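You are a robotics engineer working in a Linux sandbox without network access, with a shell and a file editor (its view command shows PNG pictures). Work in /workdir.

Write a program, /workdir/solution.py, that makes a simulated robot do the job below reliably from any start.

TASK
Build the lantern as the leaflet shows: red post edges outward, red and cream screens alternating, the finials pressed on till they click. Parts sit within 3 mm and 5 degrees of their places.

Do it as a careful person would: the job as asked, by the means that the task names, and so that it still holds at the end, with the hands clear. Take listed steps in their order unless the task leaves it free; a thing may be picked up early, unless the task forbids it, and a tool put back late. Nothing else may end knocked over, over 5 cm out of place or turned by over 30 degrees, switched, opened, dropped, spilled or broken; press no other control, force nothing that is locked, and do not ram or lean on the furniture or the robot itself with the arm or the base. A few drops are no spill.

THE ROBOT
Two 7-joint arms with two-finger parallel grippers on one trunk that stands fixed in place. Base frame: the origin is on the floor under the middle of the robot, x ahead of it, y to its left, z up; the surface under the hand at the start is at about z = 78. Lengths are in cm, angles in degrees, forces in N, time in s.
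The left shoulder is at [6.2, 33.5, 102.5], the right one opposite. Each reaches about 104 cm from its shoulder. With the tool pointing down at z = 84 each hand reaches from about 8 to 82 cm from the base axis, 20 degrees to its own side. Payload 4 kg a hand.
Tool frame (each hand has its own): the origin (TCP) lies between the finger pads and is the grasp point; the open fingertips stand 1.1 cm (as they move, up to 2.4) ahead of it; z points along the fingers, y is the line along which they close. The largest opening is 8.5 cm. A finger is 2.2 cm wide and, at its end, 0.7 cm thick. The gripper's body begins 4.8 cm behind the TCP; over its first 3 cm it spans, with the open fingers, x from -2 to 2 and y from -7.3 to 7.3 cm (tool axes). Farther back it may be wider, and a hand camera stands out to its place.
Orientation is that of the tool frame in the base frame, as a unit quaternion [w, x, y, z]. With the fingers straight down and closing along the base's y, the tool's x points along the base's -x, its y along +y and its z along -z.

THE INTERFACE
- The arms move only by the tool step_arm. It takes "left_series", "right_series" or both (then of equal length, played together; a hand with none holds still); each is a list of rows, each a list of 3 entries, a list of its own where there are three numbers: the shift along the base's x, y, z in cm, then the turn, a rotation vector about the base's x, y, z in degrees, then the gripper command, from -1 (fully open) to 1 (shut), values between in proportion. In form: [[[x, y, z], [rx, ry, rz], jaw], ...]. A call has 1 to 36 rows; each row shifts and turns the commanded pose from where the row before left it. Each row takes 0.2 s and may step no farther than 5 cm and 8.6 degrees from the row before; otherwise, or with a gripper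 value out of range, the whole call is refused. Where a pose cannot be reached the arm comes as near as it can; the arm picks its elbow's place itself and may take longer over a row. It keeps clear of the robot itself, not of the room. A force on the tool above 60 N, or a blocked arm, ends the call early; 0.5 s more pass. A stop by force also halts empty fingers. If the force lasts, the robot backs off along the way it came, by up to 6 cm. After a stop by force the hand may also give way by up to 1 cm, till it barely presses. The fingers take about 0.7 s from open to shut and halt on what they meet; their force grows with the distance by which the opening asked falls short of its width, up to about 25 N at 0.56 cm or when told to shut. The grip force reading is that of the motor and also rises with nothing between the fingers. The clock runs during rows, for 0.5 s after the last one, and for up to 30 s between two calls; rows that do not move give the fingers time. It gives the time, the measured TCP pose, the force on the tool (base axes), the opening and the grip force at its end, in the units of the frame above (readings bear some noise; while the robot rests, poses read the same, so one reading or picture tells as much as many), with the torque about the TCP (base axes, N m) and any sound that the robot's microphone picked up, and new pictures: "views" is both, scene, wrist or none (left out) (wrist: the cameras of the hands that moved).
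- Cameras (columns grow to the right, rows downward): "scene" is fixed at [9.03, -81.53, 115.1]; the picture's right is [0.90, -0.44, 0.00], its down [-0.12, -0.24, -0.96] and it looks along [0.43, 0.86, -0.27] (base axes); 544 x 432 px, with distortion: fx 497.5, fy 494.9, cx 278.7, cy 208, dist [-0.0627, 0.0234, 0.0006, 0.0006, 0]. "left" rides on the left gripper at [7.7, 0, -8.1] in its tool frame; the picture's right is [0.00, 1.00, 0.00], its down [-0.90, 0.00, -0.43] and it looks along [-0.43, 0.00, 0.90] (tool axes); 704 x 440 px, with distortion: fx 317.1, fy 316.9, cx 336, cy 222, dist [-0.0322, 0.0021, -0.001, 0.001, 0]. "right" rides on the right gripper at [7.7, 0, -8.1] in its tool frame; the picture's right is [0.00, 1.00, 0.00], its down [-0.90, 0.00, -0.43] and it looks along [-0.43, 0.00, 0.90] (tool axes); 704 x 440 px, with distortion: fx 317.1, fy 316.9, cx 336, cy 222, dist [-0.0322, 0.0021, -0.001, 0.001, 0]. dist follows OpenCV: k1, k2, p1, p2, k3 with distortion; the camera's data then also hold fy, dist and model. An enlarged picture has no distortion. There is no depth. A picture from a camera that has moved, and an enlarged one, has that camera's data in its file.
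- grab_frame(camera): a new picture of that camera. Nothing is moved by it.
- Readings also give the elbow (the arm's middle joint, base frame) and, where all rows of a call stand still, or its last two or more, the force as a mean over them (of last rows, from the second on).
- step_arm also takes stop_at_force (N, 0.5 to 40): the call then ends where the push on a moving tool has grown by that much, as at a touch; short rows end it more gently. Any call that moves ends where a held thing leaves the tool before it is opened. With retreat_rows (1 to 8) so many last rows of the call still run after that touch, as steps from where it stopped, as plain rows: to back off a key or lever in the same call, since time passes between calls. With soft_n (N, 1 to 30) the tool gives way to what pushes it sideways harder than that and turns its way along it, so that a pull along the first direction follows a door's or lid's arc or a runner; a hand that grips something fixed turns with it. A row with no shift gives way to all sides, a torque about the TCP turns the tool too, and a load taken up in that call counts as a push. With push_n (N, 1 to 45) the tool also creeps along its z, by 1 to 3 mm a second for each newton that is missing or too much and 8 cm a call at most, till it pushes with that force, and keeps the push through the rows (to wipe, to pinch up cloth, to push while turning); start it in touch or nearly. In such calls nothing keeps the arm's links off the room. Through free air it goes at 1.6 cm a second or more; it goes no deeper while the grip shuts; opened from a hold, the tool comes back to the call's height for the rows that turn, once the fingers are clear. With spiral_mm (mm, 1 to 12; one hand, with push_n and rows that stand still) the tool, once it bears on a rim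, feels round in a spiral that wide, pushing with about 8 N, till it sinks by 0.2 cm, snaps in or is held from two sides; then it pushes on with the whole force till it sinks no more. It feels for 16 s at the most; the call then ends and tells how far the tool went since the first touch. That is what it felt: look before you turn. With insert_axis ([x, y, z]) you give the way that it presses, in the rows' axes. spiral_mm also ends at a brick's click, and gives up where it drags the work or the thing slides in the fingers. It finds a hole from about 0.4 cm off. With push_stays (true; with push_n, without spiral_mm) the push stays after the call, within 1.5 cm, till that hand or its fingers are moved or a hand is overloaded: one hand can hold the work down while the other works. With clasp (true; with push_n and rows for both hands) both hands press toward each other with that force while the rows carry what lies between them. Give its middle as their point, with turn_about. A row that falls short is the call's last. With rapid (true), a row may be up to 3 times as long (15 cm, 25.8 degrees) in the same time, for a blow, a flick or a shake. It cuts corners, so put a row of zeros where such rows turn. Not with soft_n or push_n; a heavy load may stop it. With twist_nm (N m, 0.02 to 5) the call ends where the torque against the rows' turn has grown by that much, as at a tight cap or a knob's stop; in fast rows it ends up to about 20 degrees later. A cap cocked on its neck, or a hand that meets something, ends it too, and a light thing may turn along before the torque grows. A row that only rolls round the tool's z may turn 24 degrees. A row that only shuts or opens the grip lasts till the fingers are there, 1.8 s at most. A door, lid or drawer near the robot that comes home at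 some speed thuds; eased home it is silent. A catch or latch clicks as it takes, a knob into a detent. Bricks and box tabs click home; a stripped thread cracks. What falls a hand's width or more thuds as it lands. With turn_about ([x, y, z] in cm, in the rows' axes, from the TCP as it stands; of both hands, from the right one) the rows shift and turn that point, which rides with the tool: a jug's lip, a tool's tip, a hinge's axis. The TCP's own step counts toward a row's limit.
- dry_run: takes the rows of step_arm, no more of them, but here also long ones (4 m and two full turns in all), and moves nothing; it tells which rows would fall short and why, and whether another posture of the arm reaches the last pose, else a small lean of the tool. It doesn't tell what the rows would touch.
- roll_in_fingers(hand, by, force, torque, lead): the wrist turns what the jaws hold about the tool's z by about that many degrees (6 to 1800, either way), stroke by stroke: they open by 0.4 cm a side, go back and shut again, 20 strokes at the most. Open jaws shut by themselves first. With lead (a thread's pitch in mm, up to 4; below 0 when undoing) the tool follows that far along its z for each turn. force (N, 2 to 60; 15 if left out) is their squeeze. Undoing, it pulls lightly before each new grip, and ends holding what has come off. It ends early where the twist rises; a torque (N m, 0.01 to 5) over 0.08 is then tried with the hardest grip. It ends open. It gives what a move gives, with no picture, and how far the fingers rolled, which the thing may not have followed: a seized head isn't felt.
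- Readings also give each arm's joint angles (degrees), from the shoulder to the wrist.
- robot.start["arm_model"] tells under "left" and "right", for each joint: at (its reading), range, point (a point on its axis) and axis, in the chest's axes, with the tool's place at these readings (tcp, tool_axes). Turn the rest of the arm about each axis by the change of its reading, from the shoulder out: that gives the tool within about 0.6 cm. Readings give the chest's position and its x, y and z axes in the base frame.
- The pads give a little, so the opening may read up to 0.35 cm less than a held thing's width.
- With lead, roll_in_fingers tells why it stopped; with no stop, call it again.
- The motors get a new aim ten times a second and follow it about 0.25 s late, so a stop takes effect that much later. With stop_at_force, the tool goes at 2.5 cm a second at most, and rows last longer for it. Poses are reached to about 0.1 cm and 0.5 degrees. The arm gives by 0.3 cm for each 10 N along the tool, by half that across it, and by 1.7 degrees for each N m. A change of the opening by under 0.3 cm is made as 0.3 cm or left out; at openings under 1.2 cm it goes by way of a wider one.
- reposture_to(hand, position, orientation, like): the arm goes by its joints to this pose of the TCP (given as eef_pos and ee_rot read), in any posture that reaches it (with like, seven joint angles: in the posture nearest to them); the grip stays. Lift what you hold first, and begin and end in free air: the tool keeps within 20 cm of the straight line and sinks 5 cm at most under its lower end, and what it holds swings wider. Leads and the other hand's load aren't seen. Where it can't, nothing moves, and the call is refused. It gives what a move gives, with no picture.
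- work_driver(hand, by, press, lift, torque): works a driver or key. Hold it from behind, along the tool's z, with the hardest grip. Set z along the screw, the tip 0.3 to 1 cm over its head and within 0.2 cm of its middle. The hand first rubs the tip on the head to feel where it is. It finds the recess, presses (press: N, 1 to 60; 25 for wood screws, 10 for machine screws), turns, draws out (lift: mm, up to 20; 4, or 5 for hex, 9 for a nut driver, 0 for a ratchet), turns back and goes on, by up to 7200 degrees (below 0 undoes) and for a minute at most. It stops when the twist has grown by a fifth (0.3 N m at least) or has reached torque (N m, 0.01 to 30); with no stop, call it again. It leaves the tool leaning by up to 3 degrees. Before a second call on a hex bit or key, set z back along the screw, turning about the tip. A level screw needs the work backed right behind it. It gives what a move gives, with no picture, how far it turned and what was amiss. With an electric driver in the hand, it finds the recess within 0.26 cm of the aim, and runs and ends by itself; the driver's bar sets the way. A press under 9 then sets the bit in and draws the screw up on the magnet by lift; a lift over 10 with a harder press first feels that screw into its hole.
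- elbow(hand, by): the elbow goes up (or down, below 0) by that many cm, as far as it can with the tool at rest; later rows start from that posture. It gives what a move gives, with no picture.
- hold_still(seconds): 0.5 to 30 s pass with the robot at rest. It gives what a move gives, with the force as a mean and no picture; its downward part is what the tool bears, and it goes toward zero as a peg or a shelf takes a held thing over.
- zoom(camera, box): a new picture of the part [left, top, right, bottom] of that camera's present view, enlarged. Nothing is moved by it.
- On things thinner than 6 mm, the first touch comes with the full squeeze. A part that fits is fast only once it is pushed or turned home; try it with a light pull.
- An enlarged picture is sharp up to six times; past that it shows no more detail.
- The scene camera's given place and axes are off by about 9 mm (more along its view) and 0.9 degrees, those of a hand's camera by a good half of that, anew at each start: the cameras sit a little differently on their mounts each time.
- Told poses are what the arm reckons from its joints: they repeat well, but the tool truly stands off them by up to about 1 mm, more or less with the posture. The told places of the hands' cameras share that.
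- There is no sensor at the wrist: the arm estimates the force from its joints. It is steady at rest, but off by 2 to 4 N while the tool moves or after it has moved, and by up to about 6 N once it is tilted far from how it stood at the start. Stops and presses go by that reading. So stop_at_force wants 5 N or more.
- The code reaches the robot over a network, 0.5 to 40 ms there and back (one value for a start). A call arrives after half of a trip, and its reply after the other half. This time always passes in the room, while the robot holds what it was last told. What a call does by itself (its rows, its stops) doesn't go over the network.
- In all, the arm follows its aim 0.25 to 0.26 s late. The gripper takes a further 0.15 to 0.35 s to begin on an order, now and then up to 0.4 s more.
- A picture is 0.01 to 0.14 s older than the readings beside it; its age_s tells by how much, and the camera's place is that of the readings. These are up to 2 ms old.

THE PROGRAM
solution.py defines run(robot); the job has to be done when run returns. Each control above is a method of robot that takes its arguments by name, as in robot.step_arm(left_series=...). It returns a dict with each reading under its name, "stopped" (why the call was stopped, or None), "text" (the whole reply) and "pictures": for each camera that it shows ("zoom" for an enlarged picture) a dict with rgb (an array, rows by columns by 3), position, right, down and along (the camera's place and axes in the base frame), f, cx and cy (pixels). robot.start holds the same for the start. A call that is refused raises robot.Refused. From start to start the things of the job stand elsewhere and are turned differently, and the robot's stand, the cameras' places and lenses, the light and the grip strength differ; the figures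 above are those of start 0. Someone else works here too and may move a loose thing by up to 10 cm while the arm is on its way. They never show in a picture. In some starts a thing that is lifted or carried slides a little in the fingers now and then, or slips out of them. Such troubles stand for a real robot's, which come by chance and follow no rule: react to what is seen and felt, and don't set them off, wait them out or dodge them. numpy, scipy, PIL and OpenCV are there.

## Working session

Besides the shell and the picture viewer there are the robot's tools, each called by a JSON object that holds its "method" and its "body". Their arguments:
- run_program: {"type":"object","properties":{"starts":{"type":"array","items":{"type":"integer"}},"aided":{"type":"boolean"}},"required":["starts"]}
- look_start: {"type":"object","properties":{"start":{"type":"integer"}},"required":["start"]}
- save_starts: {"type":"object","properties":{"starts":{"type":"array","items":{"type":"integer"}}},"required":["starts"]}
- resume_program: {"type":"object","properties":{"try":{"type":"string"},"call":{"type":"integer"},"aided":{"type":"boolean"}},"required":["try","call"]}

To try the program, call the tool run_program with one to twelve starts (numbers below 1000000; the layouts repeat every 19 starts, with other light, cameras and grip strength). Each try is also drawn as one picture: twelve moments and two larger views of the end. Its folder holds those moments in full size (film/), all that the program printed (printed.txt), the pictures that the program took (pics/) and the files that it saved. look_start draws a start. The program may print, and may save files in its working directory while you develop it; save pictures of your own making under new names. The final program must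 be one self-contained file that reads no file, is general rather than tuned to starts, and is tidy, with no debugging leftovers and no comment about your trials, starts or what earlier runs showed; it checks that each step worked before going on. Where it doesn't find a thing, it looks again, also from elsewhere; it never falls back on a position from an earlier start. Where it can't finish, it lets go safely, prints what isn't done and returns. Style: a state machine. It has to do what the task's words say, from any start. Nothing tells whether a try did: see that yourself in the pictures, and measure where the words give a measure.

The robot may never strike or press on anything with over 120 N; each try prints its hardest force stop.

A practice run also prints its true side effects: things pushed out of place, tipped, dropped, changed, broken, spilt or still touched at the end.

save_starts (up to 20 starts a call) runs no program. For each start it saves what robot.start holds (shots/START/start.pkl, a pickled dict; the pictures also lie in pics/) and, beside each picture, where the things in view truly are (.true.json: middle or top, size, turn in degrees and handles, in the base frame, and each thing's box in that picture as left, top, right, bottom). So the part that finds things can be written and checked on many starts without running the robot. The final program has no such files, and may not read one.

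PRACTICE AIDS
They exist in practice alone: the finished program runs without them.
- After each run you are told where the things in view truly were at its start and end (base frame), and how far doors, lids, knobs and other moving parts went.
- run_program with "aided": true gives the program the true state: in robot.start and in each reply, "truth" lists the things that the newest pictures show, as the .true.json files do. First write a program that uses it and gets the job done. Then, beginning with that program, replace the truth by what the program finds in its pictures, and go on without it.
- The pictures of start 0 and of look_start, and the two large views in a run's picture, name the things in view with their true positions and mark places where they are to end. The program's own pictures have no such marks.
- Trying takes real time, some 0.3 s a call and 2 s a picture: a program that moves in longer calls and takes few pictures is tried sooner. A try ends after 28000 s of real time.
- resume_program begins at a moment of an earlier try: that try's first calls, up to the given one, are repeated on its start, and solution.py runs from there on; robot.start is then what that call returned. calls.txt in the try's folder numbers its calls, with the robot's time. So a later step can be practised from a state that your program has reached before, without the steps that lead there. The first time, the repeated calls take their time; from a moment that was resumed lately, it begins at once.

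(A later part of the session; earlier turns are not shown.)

```bash
cd /workdir; cat src/h_job.py
```

```text
# ------------------------------------------------------------------------------- the job

class State(enum.Enum):
    SURVEY = enum.auto()        # find the trays and the base
    CALIBRATE = enum.auto()     # measure the cameras' mounts
    NEXT = enum.auto()          # what the leaflet asks for next
    CHOOSE = enum.auto()        # which part, and how to take it
    TAKE = enum.auto()
    RELAY = enum.auto()         # lay it down where it can be taken better
    HANDOVER = enum.auto()      # let the other hand take a fallen part by its top
    SHIFT = enum.auto()         # draw the base within reach of both arms
    CARRY = enum.auto()
    ALIGN = enum.auto()
    INSERT = enum.auto()
    CHECK = enum.auto()
    PRESS = enum.auto()
    INSPECT = enum.auto()
    RECOVER = enum.auto()
    FINISH = enum.auto()
    DONE = enum.auto()


TOUCH = 8.0             # the force that counts as a touch
LIGHT_TOUCH = 6.0
MOST_FAILURES = 6       # at one seat
MOST_MISSES = 18        # tries in which a part comes down beside its seat
MOST_SETBACKS = 30
MOST_STATES = 450


class Job:
    """The state machine.  Each state is a method that gives the next state."""

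    def __init__(self, robot):
        self.rig = Rig(robot)
        self.arms = {side: Arm(self.rig, side) for side in ("left", "right")}
        self.arm = self.arms["right"]
        self.bench = Bench()
        self.seat = self.part = self.grasp = None
        self.goal = None        # the tool's pose with the held part in its seat
        self.taken = None       # the held part as it was taken, in the tool's frame
        self.sunk = 0.0         # how far it has slid down since
        self.falls = {}         # how far it may have, each with what speaks against it
        self.lost_at = None     # where a part was before it went missing
        self.calibrated = False
        self.setbacks = self.relays = self.shifts = self.inspections = 0

    def run(self):
        state = State.SURVEY
        for count in itertools.count():
            if state is State.DONE:
                break
            if count > MOST_STATES:
                state = State.FINISH
            try:
                state = getattr(self, state.name.lower())()
            except Setback as setback:
                print(f"{state.name.lower()}: {setback}")
                state = State.RECOVER
        self.report()

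    def report(self):
        undone = [f"{seat.name} not in place" for seat in self.bench.seats if not seat.filled]
        undone += ["finial not pressed home" for seat in self.bench.steps[-1] if seat.filled and not seat.pressed]
        print("not done: " + ", ".join(undone) if undone else "the lantern is built")

    # moving about

    def obstacles(self, arm=None):
        other = self.other(arm or self.arm)
        unknown = [] if self.bench.fences else [Thing(UNKNOWN, Pose(TABLE_Z * UP))]
        return self.bench.things() + self.bench.fences + other.bulk(other.pose) + unknown

    def other(self, arm):
        return self.arms["left" if arm.side == "right" else "right"]

    def park(self, arm):
        if norm(arm.pose.p - arm.rest.p) > 2:
            poses = [arm.rest.spun(yaw) for yaw in range(0, 360, 30)]
            costs = effort(arm, poses) + [arm.pose.angle_to(pose) / 300 for pose in poses]
            arm.travel(poses[costs.argmin()], self.obstacles(arm))

    def use(self, side):
        """Gives that arm the room; the other one keeps its camera on the lantern."""
        self.arm = self.arms[side]
        other = self.other(self.arm)
        if self.calibrated:
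            bench = self.bench
            pose = lookout(other, base_place(bench, self.arms).p, bench.things() + bench.fences)
            if norm(other.pose.p - pose.p) > 3 or other.pose.angle_to(pose) > 8:
                if Thing(HAND, pose).distance(self.arm.pose @ self.arm.balls()[:, :3]).min() < 7:
                    self.park(self.arm)
                other.travel(pose, self.obstacles(other), None if other.load else OPEN)
        else:
            self.park(other)
        return self.arm

    def aside(self, point, size):
        """An enlarged picture from the hand that is not at work."""
        return [self.other(self.arm).zoom(point, size)]

    def look_at(self, point, distance=36.0, **choices):
        """A picture of the point from above, or None where the arm can't get there."""
        pose = vantage(self.arm, point, distance, self.obstacles(), **choices)
        if pose is None:
            return None
        self.arm.travel(pose, self.obstacles())
        return self.arm.look()

    def look_round(self, point, distance, offsets, tilts=(0, -10, -20)):
        """Pictures of the point from several sides, given as turns from the arm's own side."""
        outward = azimuth(point - self.arm.shoulder) + 180
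        backward = wrap(azimuth(-self.arm.pose.R[:, 0]) - outward) > 0
        views = [self.look_at(point, distance, tilts=tilts, yaws=[outward + offset])
                 for offset in sorted(offsets, reverse=backward)]
        return [view for view in views if view]

    def carrier(self):
        return next((arm for arm in self.arms.values() if arm.load), None)

    def in_hand(self):
        arm = self.arm
        return [arm.held, Thing(fingers_shape(arm.width), arm.pose)] if arm.load else []

    def search(self, kind):
        """Looks from place to place till all the parts of that kind are known."""
        bench = self.bench
        left, right, base = bench.trays["left"].pose, bench.trays["right"].pose, bench.base.pose
        places = {"left": [left @ [x, y, 1] for x, y in ((-13, -5), (0, -3), (-13, -22), (-12, 12), (4, -20), (3, 13))],
                  "right": [right @ [x, y, 1] for x, y in ((2, 0), (15, 3), (-3, 18), (14, 20))]}
        tour = [(kind.hand, place) for place in places.pop(kind.hand)] + [(kind.hand, base.p)]
        tour += [(side, place) for side in places for place in places[side]]
        if self.lost_at is not None:
            tour.insert(0, (self.arm.side, np.r_[self.lost_at[:2], TABLE_Z + 1]))
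        self.lost_at = None
        for side, place in tour:
            if bench.lacks(kind) > 0 and self.use(side) and self.look_at(place):
                bench.spot(kind, self.arm, [self.arm.latest])
                if bench.lacks(kind) > 0 and isinstance(kind, TallKind):
                    self.arm.set_gap(OPEN)
                    bench.spot(kind, self.arm, self.look_round(place, 36, (-120, 0, 120)) or [self.arm.latest])

    def locate_base(self, views):
        """Brings the base's pose up to date; if it isn't there, finds it afresh and breaks off."""
        bench = self.bench
        middle = bench.base.pose.p + bench.top() * UP
        if bench.refit_base(views, self.in_hand()):
            return
        if bench.refit_base(self.aside(middle, 40), self.in_hand()):
            bench.refit_base(views, self.in_hand(), least=0.35)
            return
        for shift in (vec(0, 0, 0), vec(-6, 6, 0), vec(-6, -6, 0)):
            view = self.look_at(middle + shift, 32)
            if view and bench.spot_base(view, self.in_hand()):
                raise Setback("the base had to be found again")
        raise Setback("the base is not to be seen")

    def verify(self, seat, view):
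        """Makes sure that the part is in its seat, from other sides if the view leaves a doubt."""
        point = self.bench.seated(seat).pose @ [0, 0, seat.kind.height]
        for yaws in (None, range(0, 180, 20), range(180, 360, 20)):
            view = self.look_at(point, 24, yaws=yaws, tilts=(0, -10)) if yaws else view
            if view and self.bench.is_seated(seat, [view]):
                return
        seat.filled, self.lost_at = False, point
        raise Setback(f"the {seat.name} is not in its place")

    # getting to know the bench

    def survey(self):
        self.bench = bench = Bench()
        places = np.roll([(47, 22), (60, 20), (38, 18), (50, 32)], -self.setbacks, axis=0)
        for side in ("right", "left"):
            self.arm = arm = self.arms[side]
            if arm.is_wound():
                arm.unwind(self.obstacles())
            for x, y in places:
                view = self.look_at(vec(x, y * arm.sign, TABLE_Z), 44, tilts=(-12, -20))
                if view and side not in bench.trays:
                    arm.gauge([view], rough=True)
                    bench.spot_tray(side, [view])
                if view and side in bench.trays and (bench.base or bench.spot_base(view) or side == "right"):
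                    break
        if len(bench.trays) < 2 or not bench.base:
            raise Setback("the trays and the base are not all to be seen")
        bench.fence_in()
        return State.CALIBRATE

    def calibrate(self):
        bench = self.bench
        for side, kind in (("right", SCREENS), ("left", POSTS)):
            arm, tray = self.use(side), bench.trays[side]
            bench.loose += bench.rack(kind)
            views = self.look_round(tray.pose @ [-6 if side == "left" else 3, 0, 2], 35, (-135, -45, 45, 135))
            bench.calibrate(arm, kind, views)
            bench.refit_base(views)
        self.calibrated = True
        for kind in (CANDLES, FINIALS):
            if kind is FINIALS:
                bench.spot_round(kind, self.arm)
            self.search(kind)
        return State.NEXT

    # one part after another

    def next(self):
        bench = self.bench
        self.seat = None
        if not any(seat.filled for seat in bench.seats) and self.relays < 6 and self.choose_misplaced():
            return State.TAKE
        for step in bench.steps:
            empty = [seat for seat in step if not seat.filled]
            if empty:
                shoulder = self.arms[empty[0].kind.hand].shoulder
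                self.seat = max(empty, key=lambda seat: norm(bench.seated(seat).pose.p - shoulder))
                return State.CHOOSE
        self.seat = min((seat for seat in bench.steps[-1] if not seat.pressed), key=lambda seat: seat.failures, default=None)
        return State.PRESS if self.seat else State.INSPECT

    def choose_misplaced(self):
        """Picks a finial that lies in the base's way or that the lantern would shut in."""
        bench, arm = self.bench, self.arms["left"]
        place = base_place(bench, self.arms)
        way = np.array([pose.p for pose in leg(bench.base.pose, place)])
        for part in bench.parts(FINIALS):
            nearest = norm((way - part.middle)[:, :2]).min()
            blocks = len(way) > 1 and nearest < 12.5
            if blocks or nearest < 18 and not best_take(arm, [part], bench.finished(place))[1]:
                _, self.part, self.grasp = best_take(arm, [part], self.obstacles(arm))
                if self.part:
                    self.use("left")
                    return True
        return False

    def choose(self):
        bench, seat = self.bench, self.seat
        parts = bench.parts(seat.kind, seat.colour)
        if not parts or self.lost_at is not None:
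            self.search(seat.kind)
            parts = bench.parts(seat.kind, seat.colour)
        goal = base_place(bench, self.arms) @ seat.pose if seat.kind is CANDLES else bench.seated(seat).pose
        fallen = [part for part in parts if part.lying and isinstance(seat.kind, TallKind)]
        for group, side in itertools.product((fallen, parts), sorted(self.arms, key=lambda side: side != seat.kind.hand)):
            arm = self.arms[side]
            obstacles = [thing for thing in self.obstacles(arm) if thing.shape is not HAND]
            _, self.part, self.grasp = best_take(arm, group, obstacles, goal, 6 + 10 * seat.relays)
            if self.part:
                self.use(side)
                return State.TAKE
        bench.loose = [part for part in bench.loose if part not in parts]
        raise Setback(f"no {seat.name} can be taken" if parts else f"no {seat.name} is to be seen")

    def size_up(self, part, grasp):
        """Brings the open fingers before the part; gives pictures of it."""
        arm, (point, size) = self.arm, KIND_OF[part.shape].focus(part)
        arm.travel(arm.within_reach((part.pose @ grasp.tool).backed(STAND_OFF)), [*self.obstacles(), part], grasp.gap)
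        return [arm.look()] + ([arm.zoom(point, size)] if size else [])

    def grip(self, part, grasp, expected):
        """Shuts the fingers on the part, if it shows about as expected."""
        arm, kind, pick = self.arm, KIND_OF[part.shape], part.pose @ grasp.tool
        others = [thing for thing in self.obstacles() if thing is not part]
        if part.pose.angle_to(expected.pose) > 25 or taking_cost(arm, part, grasp, others, least=-0.08) >= BARRED:
            raise Setback(f"the {kind.name} lies otherwise than it seemed")
        gate = arm.within_reach(pick.backed(kind.gate))
        arm.move(arm.within_reach(pick.backed(STAND_OFF)), gate)
        short = arm.feel(pick, TOUCH)
        width = arm.set_gap(0) if short < 0.5 else 0
        if not 0.97 * grasp.narrowest - 0.3 < width < 1.03 * grasp.width + 0.3:
            arm.set_gap(grasp.gap)
            arm.move(gate)
            raise Setback(f"the fingers did not get the {kind.name}")
        nominal, lies = grasp.tool.inv(), arm.pose.inv() @ part.pose
        arm.grasp, arm.width, arm.load = grasp, width, part.at(Pose([lies.p[0], nominal.p[1], lies.p[2]], nominal.R))
        self.grasp, self.goal, self.taken, self.sunk, self.falls = grasp, None, arm.load, 0.0, {0.0: 0.0}

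    def take(self):
        arm, bench, kind = self.arm, self.bench, KIND_OF[self.part.shape]
        part = bench.confirm(self.part, self.size_up(self.part, self.grasp), arm.wood)
        if part is None:
            self.lost_at = self.part.middle
            raise Setback(f"the {kind.name} is not where it was")
        self.grip(part, self.grasp, self.part)
        bench.loose.remove(part)
        self.part = part
        if arm.feel(arm.within_reach(arm.pose.raised(kind.lift)), 25, careful=(0.6, 0)) > 0.5:
            arm.let_go(self.grasp.gap)
            raise Setback(f"the {kind.name} does not come away")
        return self.onward()

    def onward(self):
        """Where the part in the hand goes."""
        if self.seat is None or not self.grasp.direct:
            return State.HANDOVER if isinstance(KIND_OF[self.part.shape], TallKind) else State.RELAY
        far = norm(base_place(self.bench, self.arms).p - self.bench.base.pose.p) > 0.1
        return State.SHIFT if self.seat.kind is CANDLES and far and self.shifts < 4 else State.CARRY

    def handover(self):
        bench, kind, giver = self.bench, self.seat.kind, self.carrier()
        taker, was = self.other(giver), self.part.pose @ giver.load.pose.inv()
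        if kind is SCREENS and giver.load.pose.axis @ giver.lens > 0:
            giver.load = giver.load.at(giver.load.pose @ kind.upended)
        pose, grasp = meeting(giver, taker, bench.seated(self.seat).pose, bench.things() + bench.fences)
        if pose is not None:
            if norm(giver.pose.p - pose.p) > 0.5 or giver.pose.angle_to(pose) > 2:
                self.park(taker)
                giver.travel(pose, self.obstacles(giver))
            self.arm, expected = taker, giver.held
            views = [giver.look(), *self.size_up(expected, grasp)]
            fingers = [Thing(fingers_shape(arm.read("opening")), arm.pose) for arm in (giver, taker)]
            part, score = kind.fit_loose(expected, views, fingers, 1.5)
            if score < kind.least_agreement:
                raise Setback(f"the {kind.name} does not show in the fingers")
            giver.load = part.at(giver.pose.inv() @ part.pose)
        self.part = giver.load.at(was @ giver.load.pose)
        if pose is None:
            return State.RELAY
        self.grip(part, grasp, expected)
        giver.let_go(giver.grasp.gap)
        giver.back_off()
        return State.CARRY

    def relay(self):
        self.relays += 1
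        self.lay_down()
        if self.seat:
            self.seat.relays += 1
            if self.seat.relays > 3:
                raise Setback(f"the {self.seat.name} can't be taken the right way")
        return State.NEXT

    def lay_down(self):
        """Lays a round part on a free place, or any other where it was taken."""
        arm, bench, part = self.use(self.carrier().side), self.bench, self.part
        kind = KIND_OF[part.shape]
        if isinstance(kind, RoundKind):
            later = [thing for thing in bench.things() if thing.shape is not BASE]
            later += bench.fences + bench.finished(base_place(bench, self.arms))
            part = lay_place(arm, self.grasp, part, bench, self.obstacles(), later) or part
        elif part.lying and self.grasp.direct:
            raise Setback(f"the {kind.name} can't be laid back")
        goal = part.pose @ arm.load.pose.inv()
        arm.travel(arm.within_reach(goal.raised(kind.lift)), self.obstacles())
        arm.feel(goal.raised(-0.1), TOUCH)
        bench.loose.append(part)
        arm.let_go(self.grasp.gap)
        arm.back_off()

    def shift(self):
        """Draws the base along by the shut fingers in its well."""
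        self.shifts += 1
        bench = self.bench
        arm = self.use("left" if self.arms["right"].load else "right")
        arm.travel(self.fingers_on(bench.base.pose.p + STAND_OFF * UP), self.obstacles(), 0)
        self.locate_base([arm.look()])
        well, place = bench.base.pose.p, base_place(bench, self.arms).p
        inside, way = Pose(well + (fingertip(0) - 1.1) * UP, arm.pose.R), unit(place - well)
        arm.move(inside.raised(2.2))
        if arm.feel(inside, TOUCH) < 0.3:
            arm.feel(inside.shifted(place - well + 0.8 * way), 30, careful=(1.2, 1.0))
            arm.move(arm.pose.shifted(-0.8 * way))
            bench.base = bench.base.at(bench.base.pose.shifted((arm.pose.p - well) * [1, 1, 0]))
        arm.move(arm.pose.raised(STAND_OFF + 3))
        bench.spot_base(arm.look())
        self.locate_base([arm.latest])
        return self.onward()

    def fingers_on(self, point):
        """An easy pose with the shut fingers straight down and their tips at the point."""
        arm = self.arm
        poses = [arm.within_reach(Pose(point + fingertip(0) * UP, tool_axes(yaw))) for yaw in range(0, 360, 15)]
        costs = effort(arm, poses) + crowding(clearance(hand_balls(0), poses, self.obstacles()), 0.3, 1.0)
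        return poses[np.argmin(costs + [arm.pose.angle_to(pose) / 150 for pose in poses])]

    def carry(self):
        arm = self.use(self.carrier().side)
        seat, obstacles = self.seat, self.obstacles()
        seated = self.bench.seated(seat).pose
        poses, costs = placings(arm, seat.kind, seated, arm.load.pose, self.grasp.gap, obstacles)
        costs += [arm.pose.angle_to(pose) / 400 + sum(pose.angle_to(bad) < 35 for bad in seat.awkward) for pose in poses]
        self.goal = poses[costs.argmin()]
        hover = self.goal.raised(seat.kind.hover).shifted(-seat.kind.stand_back * self.goal.R[:, 0])
        if seat.kind is FINIALS:
            pin = seated @ patch([0, 0], 0.35, seat.kind.entry)
            beside = [hover.shifted(distance * heading(yaw)) for distance in (0, 1, 2.5, 4) for yaw in range(0, 360, 45)]
            hover = max(beside, key=lambda pose: arm.sees(pose, pin, []))
        arm.travel(arm.within_reach(hover), obstacles)
        return State.ALIGN

    def align(self):
        """Sees how the part sits in the fingers and where its seat is."""
        arm, bench, seat, kind = self.arm, self.bench, self.seat, self.seat.kind
        views, aside = [arm.look()], []
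        if kind.close_up:
            views.append(arm.zoom((arm.held.pose.p + bench.seated(seat).pose @ [0, 0, kind.entry]) / 2, kind.close_up))
        if kind.sag or seat.misses % 4 == 3:
            taken = self.taken.at(arm.pose @ self.taken.pose)
            aside = self.aside(taken.middle - kind.sag / 2 * UP,
                               np.ptp(taken.corners[:, 2]) + kind.sag + 4 + 8 * (kind is RINGS))
        self.sunk = arm.see_load(self.taken, views, aside, bench.things(), self.falls)
        self.locate_base(views)
        seated = bench.pinned(seat, views, self.in_hand()) if kind is FINIALS else bench.seated(seat).pose
        tries = max(seat.misses - 1, 0)
        dither = 0.075 * math.sqrt(tries) * heading(azimuth(arm.pose.R[:, 1]) + 137.5 * tries)
        self.goal = kind.nearest_turn(seated, arm.held.pose).shifted(dither) @ arm.load.pose.inv()
        return State.INSERT

    def lower(self, height, force, **manner):
        """Lowers the part to that height over its seat or till it meets the force; gives its height.

        A small error in the hand's turn is left as it is and made up for at the part's foot.
        """
        arm, goal = self.arm, self.goal
        if arm.aim.angle_to(goal) < 0.6 and arm.pose.angle_to(goal) < 1:
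            goal = Pose(goal.p + (goal.R - arm.pose.R) @ arm.load.pose.p, arm.aim.R)
        arm.feel(goal.raised(height), force, **manner)
        return arm.pose.p[2] - goal.p[2]

    def insert(self):
        """Feels the part into its seat, lightly past the entry and firmly to the bottom."""
        arm, seat, kind = self.arm, self.seat, self.seat.kind
        clicks, inside = self.rig.clicks, max(kind.entry - 0.9, kind.release)
        arm.move(arm.within_reach(self.goal.raised(kind.hover)))
        over = kind.entry + kind.approach - 0.1
        if self.lower(over, TOUCH) > over + 0.3:
            return self.withdraw()
        height = self.lower(inside, LIGHT_TOUCH, careful=(4, 0), pace=0.15)
        if inside + 0.15 < height and all(abs(height - ledge) > 0.95 for ledge in kind.ledges):
            height = self.lower(inside, TOUCH, careful=(4, 0), pace=0.15)
        spare = max(self.sunk, 0)
        for force in (TOUCH, 2 * TOUCH):
            if kind.release + 0.15 < height < max(inside + 0.15, kind.home) and (force == TOUCH or height > kind.home):
                height = self.lower(kind.release - spare, force, careful=(0.4, 1.4 + spare))
        if not -0.7 < height < kind.home:
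            return self.withdraw()
        self.locate_base([arm.look()])
        if norm((arm.held.pose.p - self.bench.seated(seat).pose.p)[:2]) > 0.6:
            return self.withdraw()
        seat.filled, seat.pressed = True, self.rig.clicks > clicks
        arm.let_go(self.grasp.gap)
        arm.back_off()
        return State.CHECK

    def withdraw(self):
        """Notes what the stop tells of the part's place in the fingers, and lifts it for another try."""
        arm, seat, kind = self.arm, self.seat, self.seat.kind
        height = (arm.pose @ self.taken.pose).p[2] - self.bench.seated(seat).pose.p[2]
        falls = [height - level for level in kind.ledges + (0,) * bool(kind.sag)]
        falls = [fall for fall in falls if -0.95 < fall < kind.sag + 0.95]
        self.falls = {fall: 0.1 * min(abs(fall - self.sunk), 1) for fall in falls or [self.sunk]}
        seat.misses += 1
        if seat.misses % 6 == 0:
            seat.awkward.append(self.goal)
        clear = kind.entry + kind.approach + max(0, *self.falls)
        arm.feel(arm.pose.raised(max(clear - height, 0.5)), 30, careful=(0.4, 0))
        if seat.misses > MOST_MISSES:
            raise Setback(f"the {seat.name} does not go in")
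        return State.CARRY

    def check(self):
        self.verify(self.seat, self.arm.look())
        return State.NEXT

    def press(self):
        """Presses a finial down with the shut fingers till it clicks."""
        bench, seat = self.bench, self.seat

        def top():
            return bench.seated(seat).pose @ [0, 0, FINIAL_HEIGHT]

        arm = self.use("left" if norm((top() - self.arms["left"].shoulder)[:2]) < 65 else "right")
        above = self.fingers_on(top() + 5 * UP)
        arm.travel(above, self.obstacles(), 0)
        self.locate_base([arm.look()])
        self.verify(seat, arm.latest)
        arm.travel(above, self.obstacles())
        home = arm.within_reach(Pose(top() + fingertip(0) * UP, swing(arm.pose.axis, -UP) @ arm.pose.R))
        arm.move(home.raised(1.0))
        clicks = self.rig.clicks
        for force in (22, 36):
            if self.rig.clicks == clicks:
                arm.feel(home.raised(-2.8), force, careful=(0, 4))
        seat.pressed = self.rig.clicks > clicks
        arm.move(arm.within_reach(home.raised(2.5)))
        if not seat.pressed:
            raise Setback("the finial did not click")
        return State.NEXT

    def inspect(self):
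        """Looks the lantern over from three sides; the ring and the finials hold all the rest."""
        bench = self.bench
        self.use("left")
        views = self.look_round(bench.base.pose.p + 9 * UP, 34, (-120, 0, 120), (10, 0, -10))
        self.locate_base(views)
        for seat in bench.steps[-2] + bench.steps[-1]:
            seat.filled = bench.is_seated(seat, views)
        self.inspections += 1
        missing = [seat for seat in bench.seats if not seat.filled]
        return State.NEXT if missing and self.inspections < 3 and missing[0].kind is FINIALS else State.FINISH

    # trouble

    def recover(self):
        self.setbacks += 1
        if self.seat:
            self.seat.failures += 1
        if self.setbacks > MOST_SETBACKS or (self.seat.failures if self.seat else 0) > MOST_FAILURES:
            return State.FINISH
        if not self.calibrated:
            return State.SURVEY if self.setbacks < 4 else State.FINISH
        for arm in self.arms.values():
            if arm.dropped:
                self.lost_at, arm.dropped = arm.dropped.middle, None
        if self.seat and self.goal and self.carrier():
            self.seat.awkward.append(self.goal)
        return self.onward() if self.carrier() else State.NEXT

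    def finish(self):
        """Lets go safely and takes the hands away."""
        for step in (self.lay_down, self.set_down_here):
            with contextlib.suppress(Setback):
                if self.carrier():
                    step()
        for arm in (self.arm, *self.arms.values()):
            with contextlib.suppress(Setback):
                self.park(arm)
        return State.DONE

    def set_down_here(self):
        arm = self.carrier()
        arm.feel(arm.pose.raised(TABLE_Z - arm.held.corners[:, 2].min()), TOUCH)
        arm.let_go(arm.grasp.gap)
        arm.back_off()


def run(robot):
    Job(robot).run()
```

```bash
cd /workdir; cat src/g_plan.py src/z_debug.py dev/build.py
```

```text
# ------------------------------------------------------------------------- choosing poses

BARRED = 100.0          # the cost of what cannot be done
LAY_PLACES = [(x, y) for x in (-18, -14.5, -11) for y in (-8.3, -5.2, 14.5)] + [(-14.5, 1), (-14.5, 6), (-6, 15)]


def effort(arm, *series):
    """For each index, the cost of the hardest of the series' poses."""
    strain = np.max([arm.strain(poses) for poses in series], axis=0)
    return strain ** 2 + BARRED * (strain > 1)


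def crowding(gaps, least, ample):
    return 2 * ramp(gaps, ample, least) + BARRED * (gaps < least)


def vantage(arm, point, distance, obstacles, tilts=(-25, -12), yaws=range(0, 360, 20)):
    """An easy pose from which the camera shows the point and what lies round it."""
    poses = [arm.within_reach(arm.facing(point, distance, yaw, tilt)) for yaw in yaws for tilt in tilts]
    costs = effort(arm, poses) + crowding(clearance(arm.balls(), poses, obstacles), 1.0, 3.0)
    around = patch(point, 6, point[2] + 2)
    costs += [arm.pose.angle_to(pose) / 150 + 2 * (1 - arm.sees(pose, around, [])) for pose in poses]
    return poses[costs.argmin()] if costs.min() < BARRED else None


def lookout(arm, place, obstacles):
    """A pose beside the lantern from which the camera sees it nearly from the side."""
    poses = [arm.facing(place + 11 * UP, distance, -yaw * arm.sign, tilt)
             for distance, yaw, tilt in itertools.product((43, 47, 39), (75, 85, 65, 95, 50), (40, 30))]
    costs = effort(arm, poses) + crowding(clearance(arm.balls(OPEN), poses, obstacles), 1.0, 3.0)
    return poses[np.argmin(costs + np.linspace(0, 0.3, len(poses)))]


def taking_cost(arm, part, grasp, obstacles, least=0.06):
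    kind, pick = KIND_OF[part.shape], part.pose @ grasp.tool
    way = [pick] + [arm.within_reach(pick.backed(back)) for back in (1.2, kind.gate, STAND_OFF)]
    cost = grasp.cost + effort(arm, [pick], way[-1:])[0]
    if cost >= BARRED:
        return cost
    closing = np.vstack([hand_balls(grasp.gap), hand_balls(grasp.width)])
    tight = min(clearance(closing, [pick], obstacles)[0], clearance(hand_balls(grasp.gap), way, [*obstacles, part]).min())
    roomy = clearance(hand_balls(grasp.gap), [pose.raised(0.5) for pose in way], obstacles).min()
    hidden = 1 - arm.sees(way[-1], patch(kind.focus(part)[0], 0.6, kind.focus(part)[0][2]), obstacles)
    return cost + BARRED * (tight < least) + 2 * ramp(roomy, 0.6, 0) + 3 * hidden


def placings(arm, kind, goal, load, gap, obstacles):
    """The tool's poses that put a part held in that way at the goal, and their costs."""
    poses = [goal.spun(yaw) @ load.inv() for yaw in range(0, 360, kind.symmetry)]
    low = [pose.raised(max(kind.release, 0)) for pose in poses]
    gaps = np.minimum(*(clearance(hand_balls(gap), each, obstacles)
                        for each in (low, [pose.backed(kind.gate) for pose in low])))
    return poses, effort(arm, poses, [pose.raised(kind.hover - kind.sag) for pose in poses]) + crowding(gaps, 0.05, 0.5)


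def best_take(arm, parts, obstacles, goal=None, detour=6.0):
    """The cost, part and grasp of the easiest take, for setting the part at the goal if one is
    given; detour is the cost of having to lay it down and take it again."""
    options = [(detour if goal and not grasp.direct else 0, part, grasp)
               for part in parts for grasp in KIND_OF[part.shape].grasps(part)]
    best = (BARRED, None, None)
    for cost, part, grasp in sorted(options, key=lambda option: option[0] + option[2].cost):
        if cost + grasp.cost >= best[0]:
            break
        others = [other for other in obstacles if other is not part]
        cost += taking_cost(arm, part, grasp, others)
        if goal and grasp.direct and cost < best[0]:
            cost += placings(arm, KIND_OF[part.shape], goal, grasp.tool.inv(), grasp.gap, others)[1].min()
        if cost < best[0]:
            best = (cost, part, grasp)
    return best


def meeting(giver, taker, goal, obstacles):
    """Where the giver should hold out its part, and the grasp in which the taker can set it at the goal."""
    choices = itertools.product((98, 104, 110), (36, 44, 52), (-14, 0, 14), (-30, 0, 30), (45, 30, 60))
    poses = [Pose([x, y, z], tool_axes(yaw - 90 * giver.sign, tilt)) for z, x, y, yaw, tilt in choices]
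    parts = [giver.load.at(pose @ giver.load.pose) for pose in poses]
    costs = effort(giver, poses) + crowding(clearance(giver.balls(), poses, obstacles), 2.0, 4.0)
    costs += np.linspace(0, 0.3, len(poses))
    best = (BARRED, None, None)
    for grasp in KIND_OF[giver.load.shape].grasps(giver.load.at(goal))[:2]:
        picks = [part.pose @ grasp.tool for part in parts]
        both = costs + effort(taker, picks, [pick.backed(STAND_OFF) for pick in picks])
        both += placings(taker, KIND_OF[giver.load.shape], goal, grasp.tool.inv(), grasp.gap, obstacles)[1].min()
        for k in np.argsort(both)[:12]:
            cost = both[k] + taking_cost(taker, parts[k], grasp, obstacles + giver.bulk(poses[k]), least=0.4)
            best = (cost, poses[k], grasp) if cost < best[0] else best
    return best[1:]


def lay_place(arm, grasp, was, bench, obstacles, later):
    """Where to put the round part in the hand down, so that it is easy to take among the later obstacles."""
    kind, lying, best = KIND_OF[was.shape], was.lying, (BARRED, None)
    for place, direction in itertools.product(LAY_PLACES, range(0, 360, 45)):
        centre = bench.trays["left"].pose @ [*place, 0]
        centre[2] = bench.floor_at(centre) + (kind.radius if lying else kind.waist)
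        part = kind.resting(centre, direction if lying else None)
        part = part if lying else part.at(part.pose.spun(direction))
        if norm(part.middle - was.middle) < 2 or clearance(part.balls, [Pose(0.5 * UP)], [*obstacles, *later])[0] < 0.4:
            continue
        cost = taking_cost(arm, part, grasp, obstacles)
        if cost < best[0]:
            cost += min(taking_cost(arm, part, each, later) for each in kind.grasps(part) if each.direct)
        if cost < best[0]:
            best = (cost, part)
    return best[1]


def base_place(bench, arms):
    """The nearest pose of the base in which both arms reach all of the lantern."""
    def overreach(point):
        return max(norm((point - arms[side].shoulder)[:2]) - most for side, most in (("left", 58.5), ("right", 55.0)))

    base = bench.base
    if overreach(base.pose.p) <= 0:
        return base.pose
    edge = (bench.trays["left"].pose @ [POST_BOARD[0, 0], POST_BOARD[0, 1], 0])[0]
    poses = [base.pose.shifted(vec(x, y, 0)) for x in np.arange(0, -30, -0.5) for y in np.arange(-10, 10.1, 0.5)]
    poses = [pose for pose in poses if overreach(pose.p) < -1.2 and pose.p[0] > edge + 2]
    for pose in sorted(poses, key=lambda pose: norm(pose.p - base.pose.p)):
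        rims = np.array([each @ BASE.balls[:, :3] for each in [base.pose, *leg(base.pose, pose)]])
        room = np.min([tray.distance(rims).min(1) for tray in bench.trays.values()], axis=0)
        if room.min() >= min(room[0], 1.0):
            return pose
    return base.pose




# ---- dev only ----
import pickle as _pk, time as _tm, io as _io, base64 as _b64, traceback as _tb
np.set_printoptions(precision=2, suppress=True, linewidth=200)
class _D: plain=[]; slide=0; drop={}; lifts=0; true_slide=0; cheat=False; random=None; dropping=None; n=0; clock=0; log=None; rec=None; truth=[]; hook=None; fits=[]; t0=_tm.time(); stop=None; resume=None; job=None
def _log(*a):
    if _D.log is None: _D.log=open('log.txt','w')
    _D.log.write(' '.join(str(x) for x in a)+'\n'); _D.log.flush()
_SHAPES={k:v for k,v in list(globals().items()) if isinstance(v,(Shape,Kind))}
_NAME={id(v):k for k,v in _SHAPES.items()}
def _nm(t): return _NAME.get(id(t.shape),'lantern')
def _ps(p): return '%s az%.0f ln%.1f'%(p.p, azimuth(p.axis) if p.lean>45 else p.yaw, p.lean)
class _P(_pk.Pickler):
    def persistent_id(s,o):
        if isinstance(o,(Shape,Kind)) and id(o) in _NAME: return _NAME[id(o)]
        if isinstance(o,Rig): return 'rig'
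        if isinstance(o,View): return 'none'
        if isinstance(o,type) and globals().get(o.__name__) is o: return 'c:'+o.__name__
class _U(_pk.Unpickler):
    def persistent_load(s,k): return s.rig if k=='rig' else None if k=='none' else globals()[k[2:]] if k[:2]=='c:' else _SHAPES[k]
_call=Rig.call
def _rcall(self,name,**a):
    _D.n+=1
    try: r=_call(self,name,**a)
    except Setback as e:
        _log('  #%d'%_D.n,name,'REFUSED',e)
        if _D.rec: _pk.dump((name,a,str(e)),_D.rec); _D.rec.flush()
        raise
    if _D.rec:
        c=dict(r); c['pictures']={k:dict(v,rgb=cv2.imencode('.png',np.uint8(v['rgb']))[1].tobytes()) for k,v in (r.get('pictures') or {}).items()}
        _pk.dump((name,a,c),_D.rec); _D.rec.flush()
    if r.get('truth'): _D.truth=r['truth']
    if 'clock' in r:
        _D.clock=r['clock']; h=a.get('hand') or ('left' if 'left_series' in a else 'right')
        ex=[l for l in r['text'].split('\n') if l and not l.startswith(('left_','right_','chest','clock','truth')) and 'joints allow' not in l]
        _log('  #%d t%.0f'%(_D.n,_D.clock),name[:4],h[0],len(a.get(h+'_series',[])),{k:v for k,v in a.items() if 'series' not in k and k in('stop_at_force','push_n','soft_n','spiral_mm')} or '',r[h+'_eef_pos'],'F',r[h+'_wrist_force'],'o',r[h+'_opening'],str(ex)[:260] if ex else '')
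    elif name=='dry_run':
        if 'every row' not in r['text']: _log('  #%d dry'%_D.n,r['text'][:300])
    else: _log('  #%d'%_D.n,name)
    return r
Rig.call=_rcall
_best=best_fit
def best_fit(fits,keep=3):
    t,s=_best(fits,keep); _D.fits.append(round(s,2))
    if _D.hook: _D.hook(t,s,fits[0].views,fits[0].others)
    return t,s
def _err(t):
    key={'CANDLE':'candle','FINIAL':'finial','POST':'post','SCREEN':'screen','RING':'ring','BASE':'base'}.get(_nm(t))
    T=_D.truth.get('things',[]) if isinstance(_D.truth,dict) else _D.truth
    c=[a for a in T if key and key in a['name']]
    if not c: return ''
    m={'POST':t.pose@[-.13,0,6.25],'FINIAL':t.pose@[0,0,1.235]}.get(_nm(t),t.middle)
    a=min(c,key=lambda a:norm(np.array(a['centre'])-m))
    return 'ERR%s tyaw%s ttilt%s'%(m-a['centre'],a.get('yaw'),a.get('tilt'))
def _wrap(cls,name,show):
    f=getattr(cls,name)
    def g(self,*a,**k):
        _D.fits=[]; r=f(self,*a,**k); _log('     ',name,_D.fits[-8:],show(self,r,a)); return r
    setattr(cls,name,g)
def _th(t): return 'None' if t is None else '%s %s %s'%(_nm(t),_ps(t.pose),_err(t))
_wrap(Bench,'identify',lambda s,r,a:'%.2f %s'%(r[0],_th(r[1])))
_wrap(Bench,'spot_fallen',lambda s,r,a:[(t.colour,_th(t)) for t in s.loose if t.shape is a[0].shape and t.pose.lean>UPRIGHT])
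_wrap(TallKind,'fit_loose',lambda s,r,a:'%.2f %s'%(r[1],_th(r[0])))
_wrap(Bench,'confirm',lambda s,r,a:_th(r)+(' moved %s'%(r.pose.p-a[0].pose.p) if r else ''))
_wrap(Bench,'refit_base',lambda s,r,a:(r,_th(s.base)))
_wrap(Bench,'spot_base',lambda s,r,a:(r,s.base and _th(s.base)))
_wrap(Bench,'spot_tray',lambda s,r,a:(r,a[0] in s.trays and _th(s.trays[a[0]])))
_wrap(Arm,'gauge',lambda s,r,a:s.mount@s.lens-s.lens)
_wrap(Bench,'spot_ring',lambda s,r,a:[_th(t) for t in s.parts(RINGS)])
_wrap(Bench,'spot_racked',lambda s,r,a:[(t.colour,round(t.pose.yaw)) for t in s.loose if t.shape is a[0].shape])
_wrap(Bench,'calibrate',lambda s,r,a:('mount',a[0].mount@a[0].lens-a[0].lens,rotvec_of(a[0].mount.R),'wood',a[0].wood))
_wrap(Job,'withdraw',lambda s,r,a:'MISS %d sunk %.2f falls %s'%(s.seat.misses,s.sunk,{round(k,2):round(v,2) for k,v in s.falls.items()}))
_wrap(Job,'lower',lambda s,r,a:'h %.2f foot %s'%(r,(s.arm.held.pose.p-s.bench.seated(s.seat).pose.p)[:2]))
_wrap(Bench,'pinned',lambda s,r,a:r.p-s.seated(a[0]).pose.p)
_wrap(Bench,'is_seated',lambda s,r,a:(a[0].name,r))
_wrap(Arm,'see_load',lambda s,r,a:(_th(s.held),'fall %.2f'%r,'slid',s.load.pose@(_D.job.grasp.tool@[0,0,fingertip(s.width)-1])-[0,0,fingertip(s.width)-1],rotvec_of(s.load.pose.R@_D.job.grasp.tool.R)))
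def _state(st):
    name=st.name.lower(); f=getattr(Job,name)
    def g(self):
        if _D.stop and _D.stop(self,st): _D.stop=None; _log('STOP'); return State.DONE
        if _D.clock>2500 and st is not State.FINISH: _log('TIMECAP'); return State.FINISH
        extra=''
        if st is State.TAKE: extra='%s tool %s fingers %s cost %.1f direct %s'%(_th(self.part),(self.part.pose@self.grasp.tool).p,(self.part.pose@self.grasp.tool).axis,self.grasp.cost,self.grasp.direct)
        _log('== %s #%d t%.0f real%.0f'%(st.name,_D.n,_D.clock,_tm.time()-_D.t0),self.seat and '%s@%.0f'%(self.seat.name,self.seat.pose.yaw) or '',extra)
        if _D.rec and st in (State.NEXT,State.CARRY,State.PRESS,State.RECOVER):
            b=_io.BytesIO(); _P(b).dump((st.name,self.__dict__)); _pk.dump(('state',_D.n,b.getvalue()),_D.rec)
        try: return f(self)
        except Setback as e: _log('!! SETBACK',e); raise
        except Exception: _log(_tb.format_exc()); raise
    setattr(Job,name,g)
for _s in State:
    if _s is not State.DONE: _state(_s)
_set_gap=Arm.set_gap
_take=Job.take
def _inj_take(self):
    if _D.random is None: _D.random=np.random.default_rng(int(abs(self.bench.base.pose.p[0])*1000))
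    R=_D.random; g=self.grasp; k=KIND_OF[self.part.shape]; s=R.uniform(.8,g.sag-.4) if g.sag and R.random()<_D.slide else 0
    def gap(arm,w):
        if w==0 and s:
            part=min(self.bench.loose,key=lambda t:norm(t.middle-self.part.middle)); d=s*part.pose.axis
            arm.move(arm.pose.shifted(d)); part.pose=part.pose.shifted(d); _log('     INJECT slide %.2f'%s)
        return _set_gap(arm,w)
    Arm.set_gap=gap
    try: r=_take(self)
    finally: Arm.set_gap=_set_gap
    if s: self.arm.move(self.arm.pose.raised(s))
    _D.true_slide=s; c=_D.drop.get(k.name)
    if c:
        c[0]-=1
        if c[0]==0: c.pop(0); _D.dropping=R.choice([0,0,0,1,2,3,R.integers(4,16)]); _log('     INJECT drop at row',_D.dropping)
    return r
Job.take=_inj_take
_rows=Arm.rows
def _inj_rows(self,start,poses):
    rows,end=_rows(self,start,poses)
    import sys
    if _D.dropping is not None and self.load and sys._getframe(1).f_code.co_name=='follow' and len(rows)>6:
        k=min(_D.dropping,len(rows)-5); _D.dropping=None
        for row in rows[k:k+3]: row[2]=1-2*(self.width+1.0)/OPEN
    return rows,end
Arm.rows=_inj_rows
_align=Job.align
def _inj_align(self):
    r=_align(self); _log('     TRUE SLIDE %.2f'%_D.true_slide)
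    return r
Job.align=_inj_align
def _restore(job,blob):
    u=_U(_io.BytesIO(blob)); u.rig=job.rig; name,d=u.load(); job.__dict__.update(d); return State[name]
def run(robot):
    if list(robot.start.get('left_eef_pos',[]))[:2] in _D.plain: _D.slide=0
    _D.rec=open('rec.pkl','wb'); c=dict(robot.start); c['pictures']={k:{a:b for a,b in v.items() if a!='rgb'} for k,v in (c.get('pictures') or {}).items()}; _pk.dump(c,_D.rec)
    if _D.resume:
        job=Job.__new__(Job); job.rig=Rig(robot); _D.n,reading,blob=_pk.loads(_b64.b64decode(_D.resume)); _pk.dump(('resume',_D.n,(reading,blob)),_D.rec)
        if 'left_eef_pos' not in job.rig.reading: job.rig.reading=reading
        st=_restore(job,blob); first=Job.survey
        def once(self): Job.survey=first; return st
        Job.survey=once
    else: job=Job(robot)
    _D.job=job; job.run()
"""build.py [final] | [stop=EXPR] [resume=RUN:CALL]"""
import sys,glob,pickle,base64
src=''.join(open(f).read() for f in sorted(glob.glob('/workdir/src/[a-y]_*.py')))
if 'final' not in sys.argv:
    src+=open('/workdir/src/z_debug.py').read()
    for a in sys.argv[1:]:
        if a.startswith('stop='): src+='_D.stop=lambda j,st: %s\n'%a[5:]
        if a.startswith('set='): src+=a[4:]+'\n'
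        if a.startswith('add='): src+=open(a[4:]).read()
        if a.startswith('resume='):
            d,n=a[7:].split(':'); f=open('/workdir/runs/%s/rec.pkl'%d,'rb'); reading=pickle.load(f); best=None
            while True:
                try: r=pickle.load(f)
                except EOFError: break
                if r[0]=='state':
                    if r[1]<=int(n) and (best is None or r[1]>best[0]): best=(r[1],reading,r[2])
                elif isinstance(r[2],dict) and 'clock' in r[2]: reading=r[2]
            print('resume at call',best[0]); src+='_D.resume=%r\n'%base64.b64encode(pickle.dumps(best))
compile(src,'solution.py','exec'); open('/workdir/solution.py','w').write(src); print(src.count('\n'),'lines')
```

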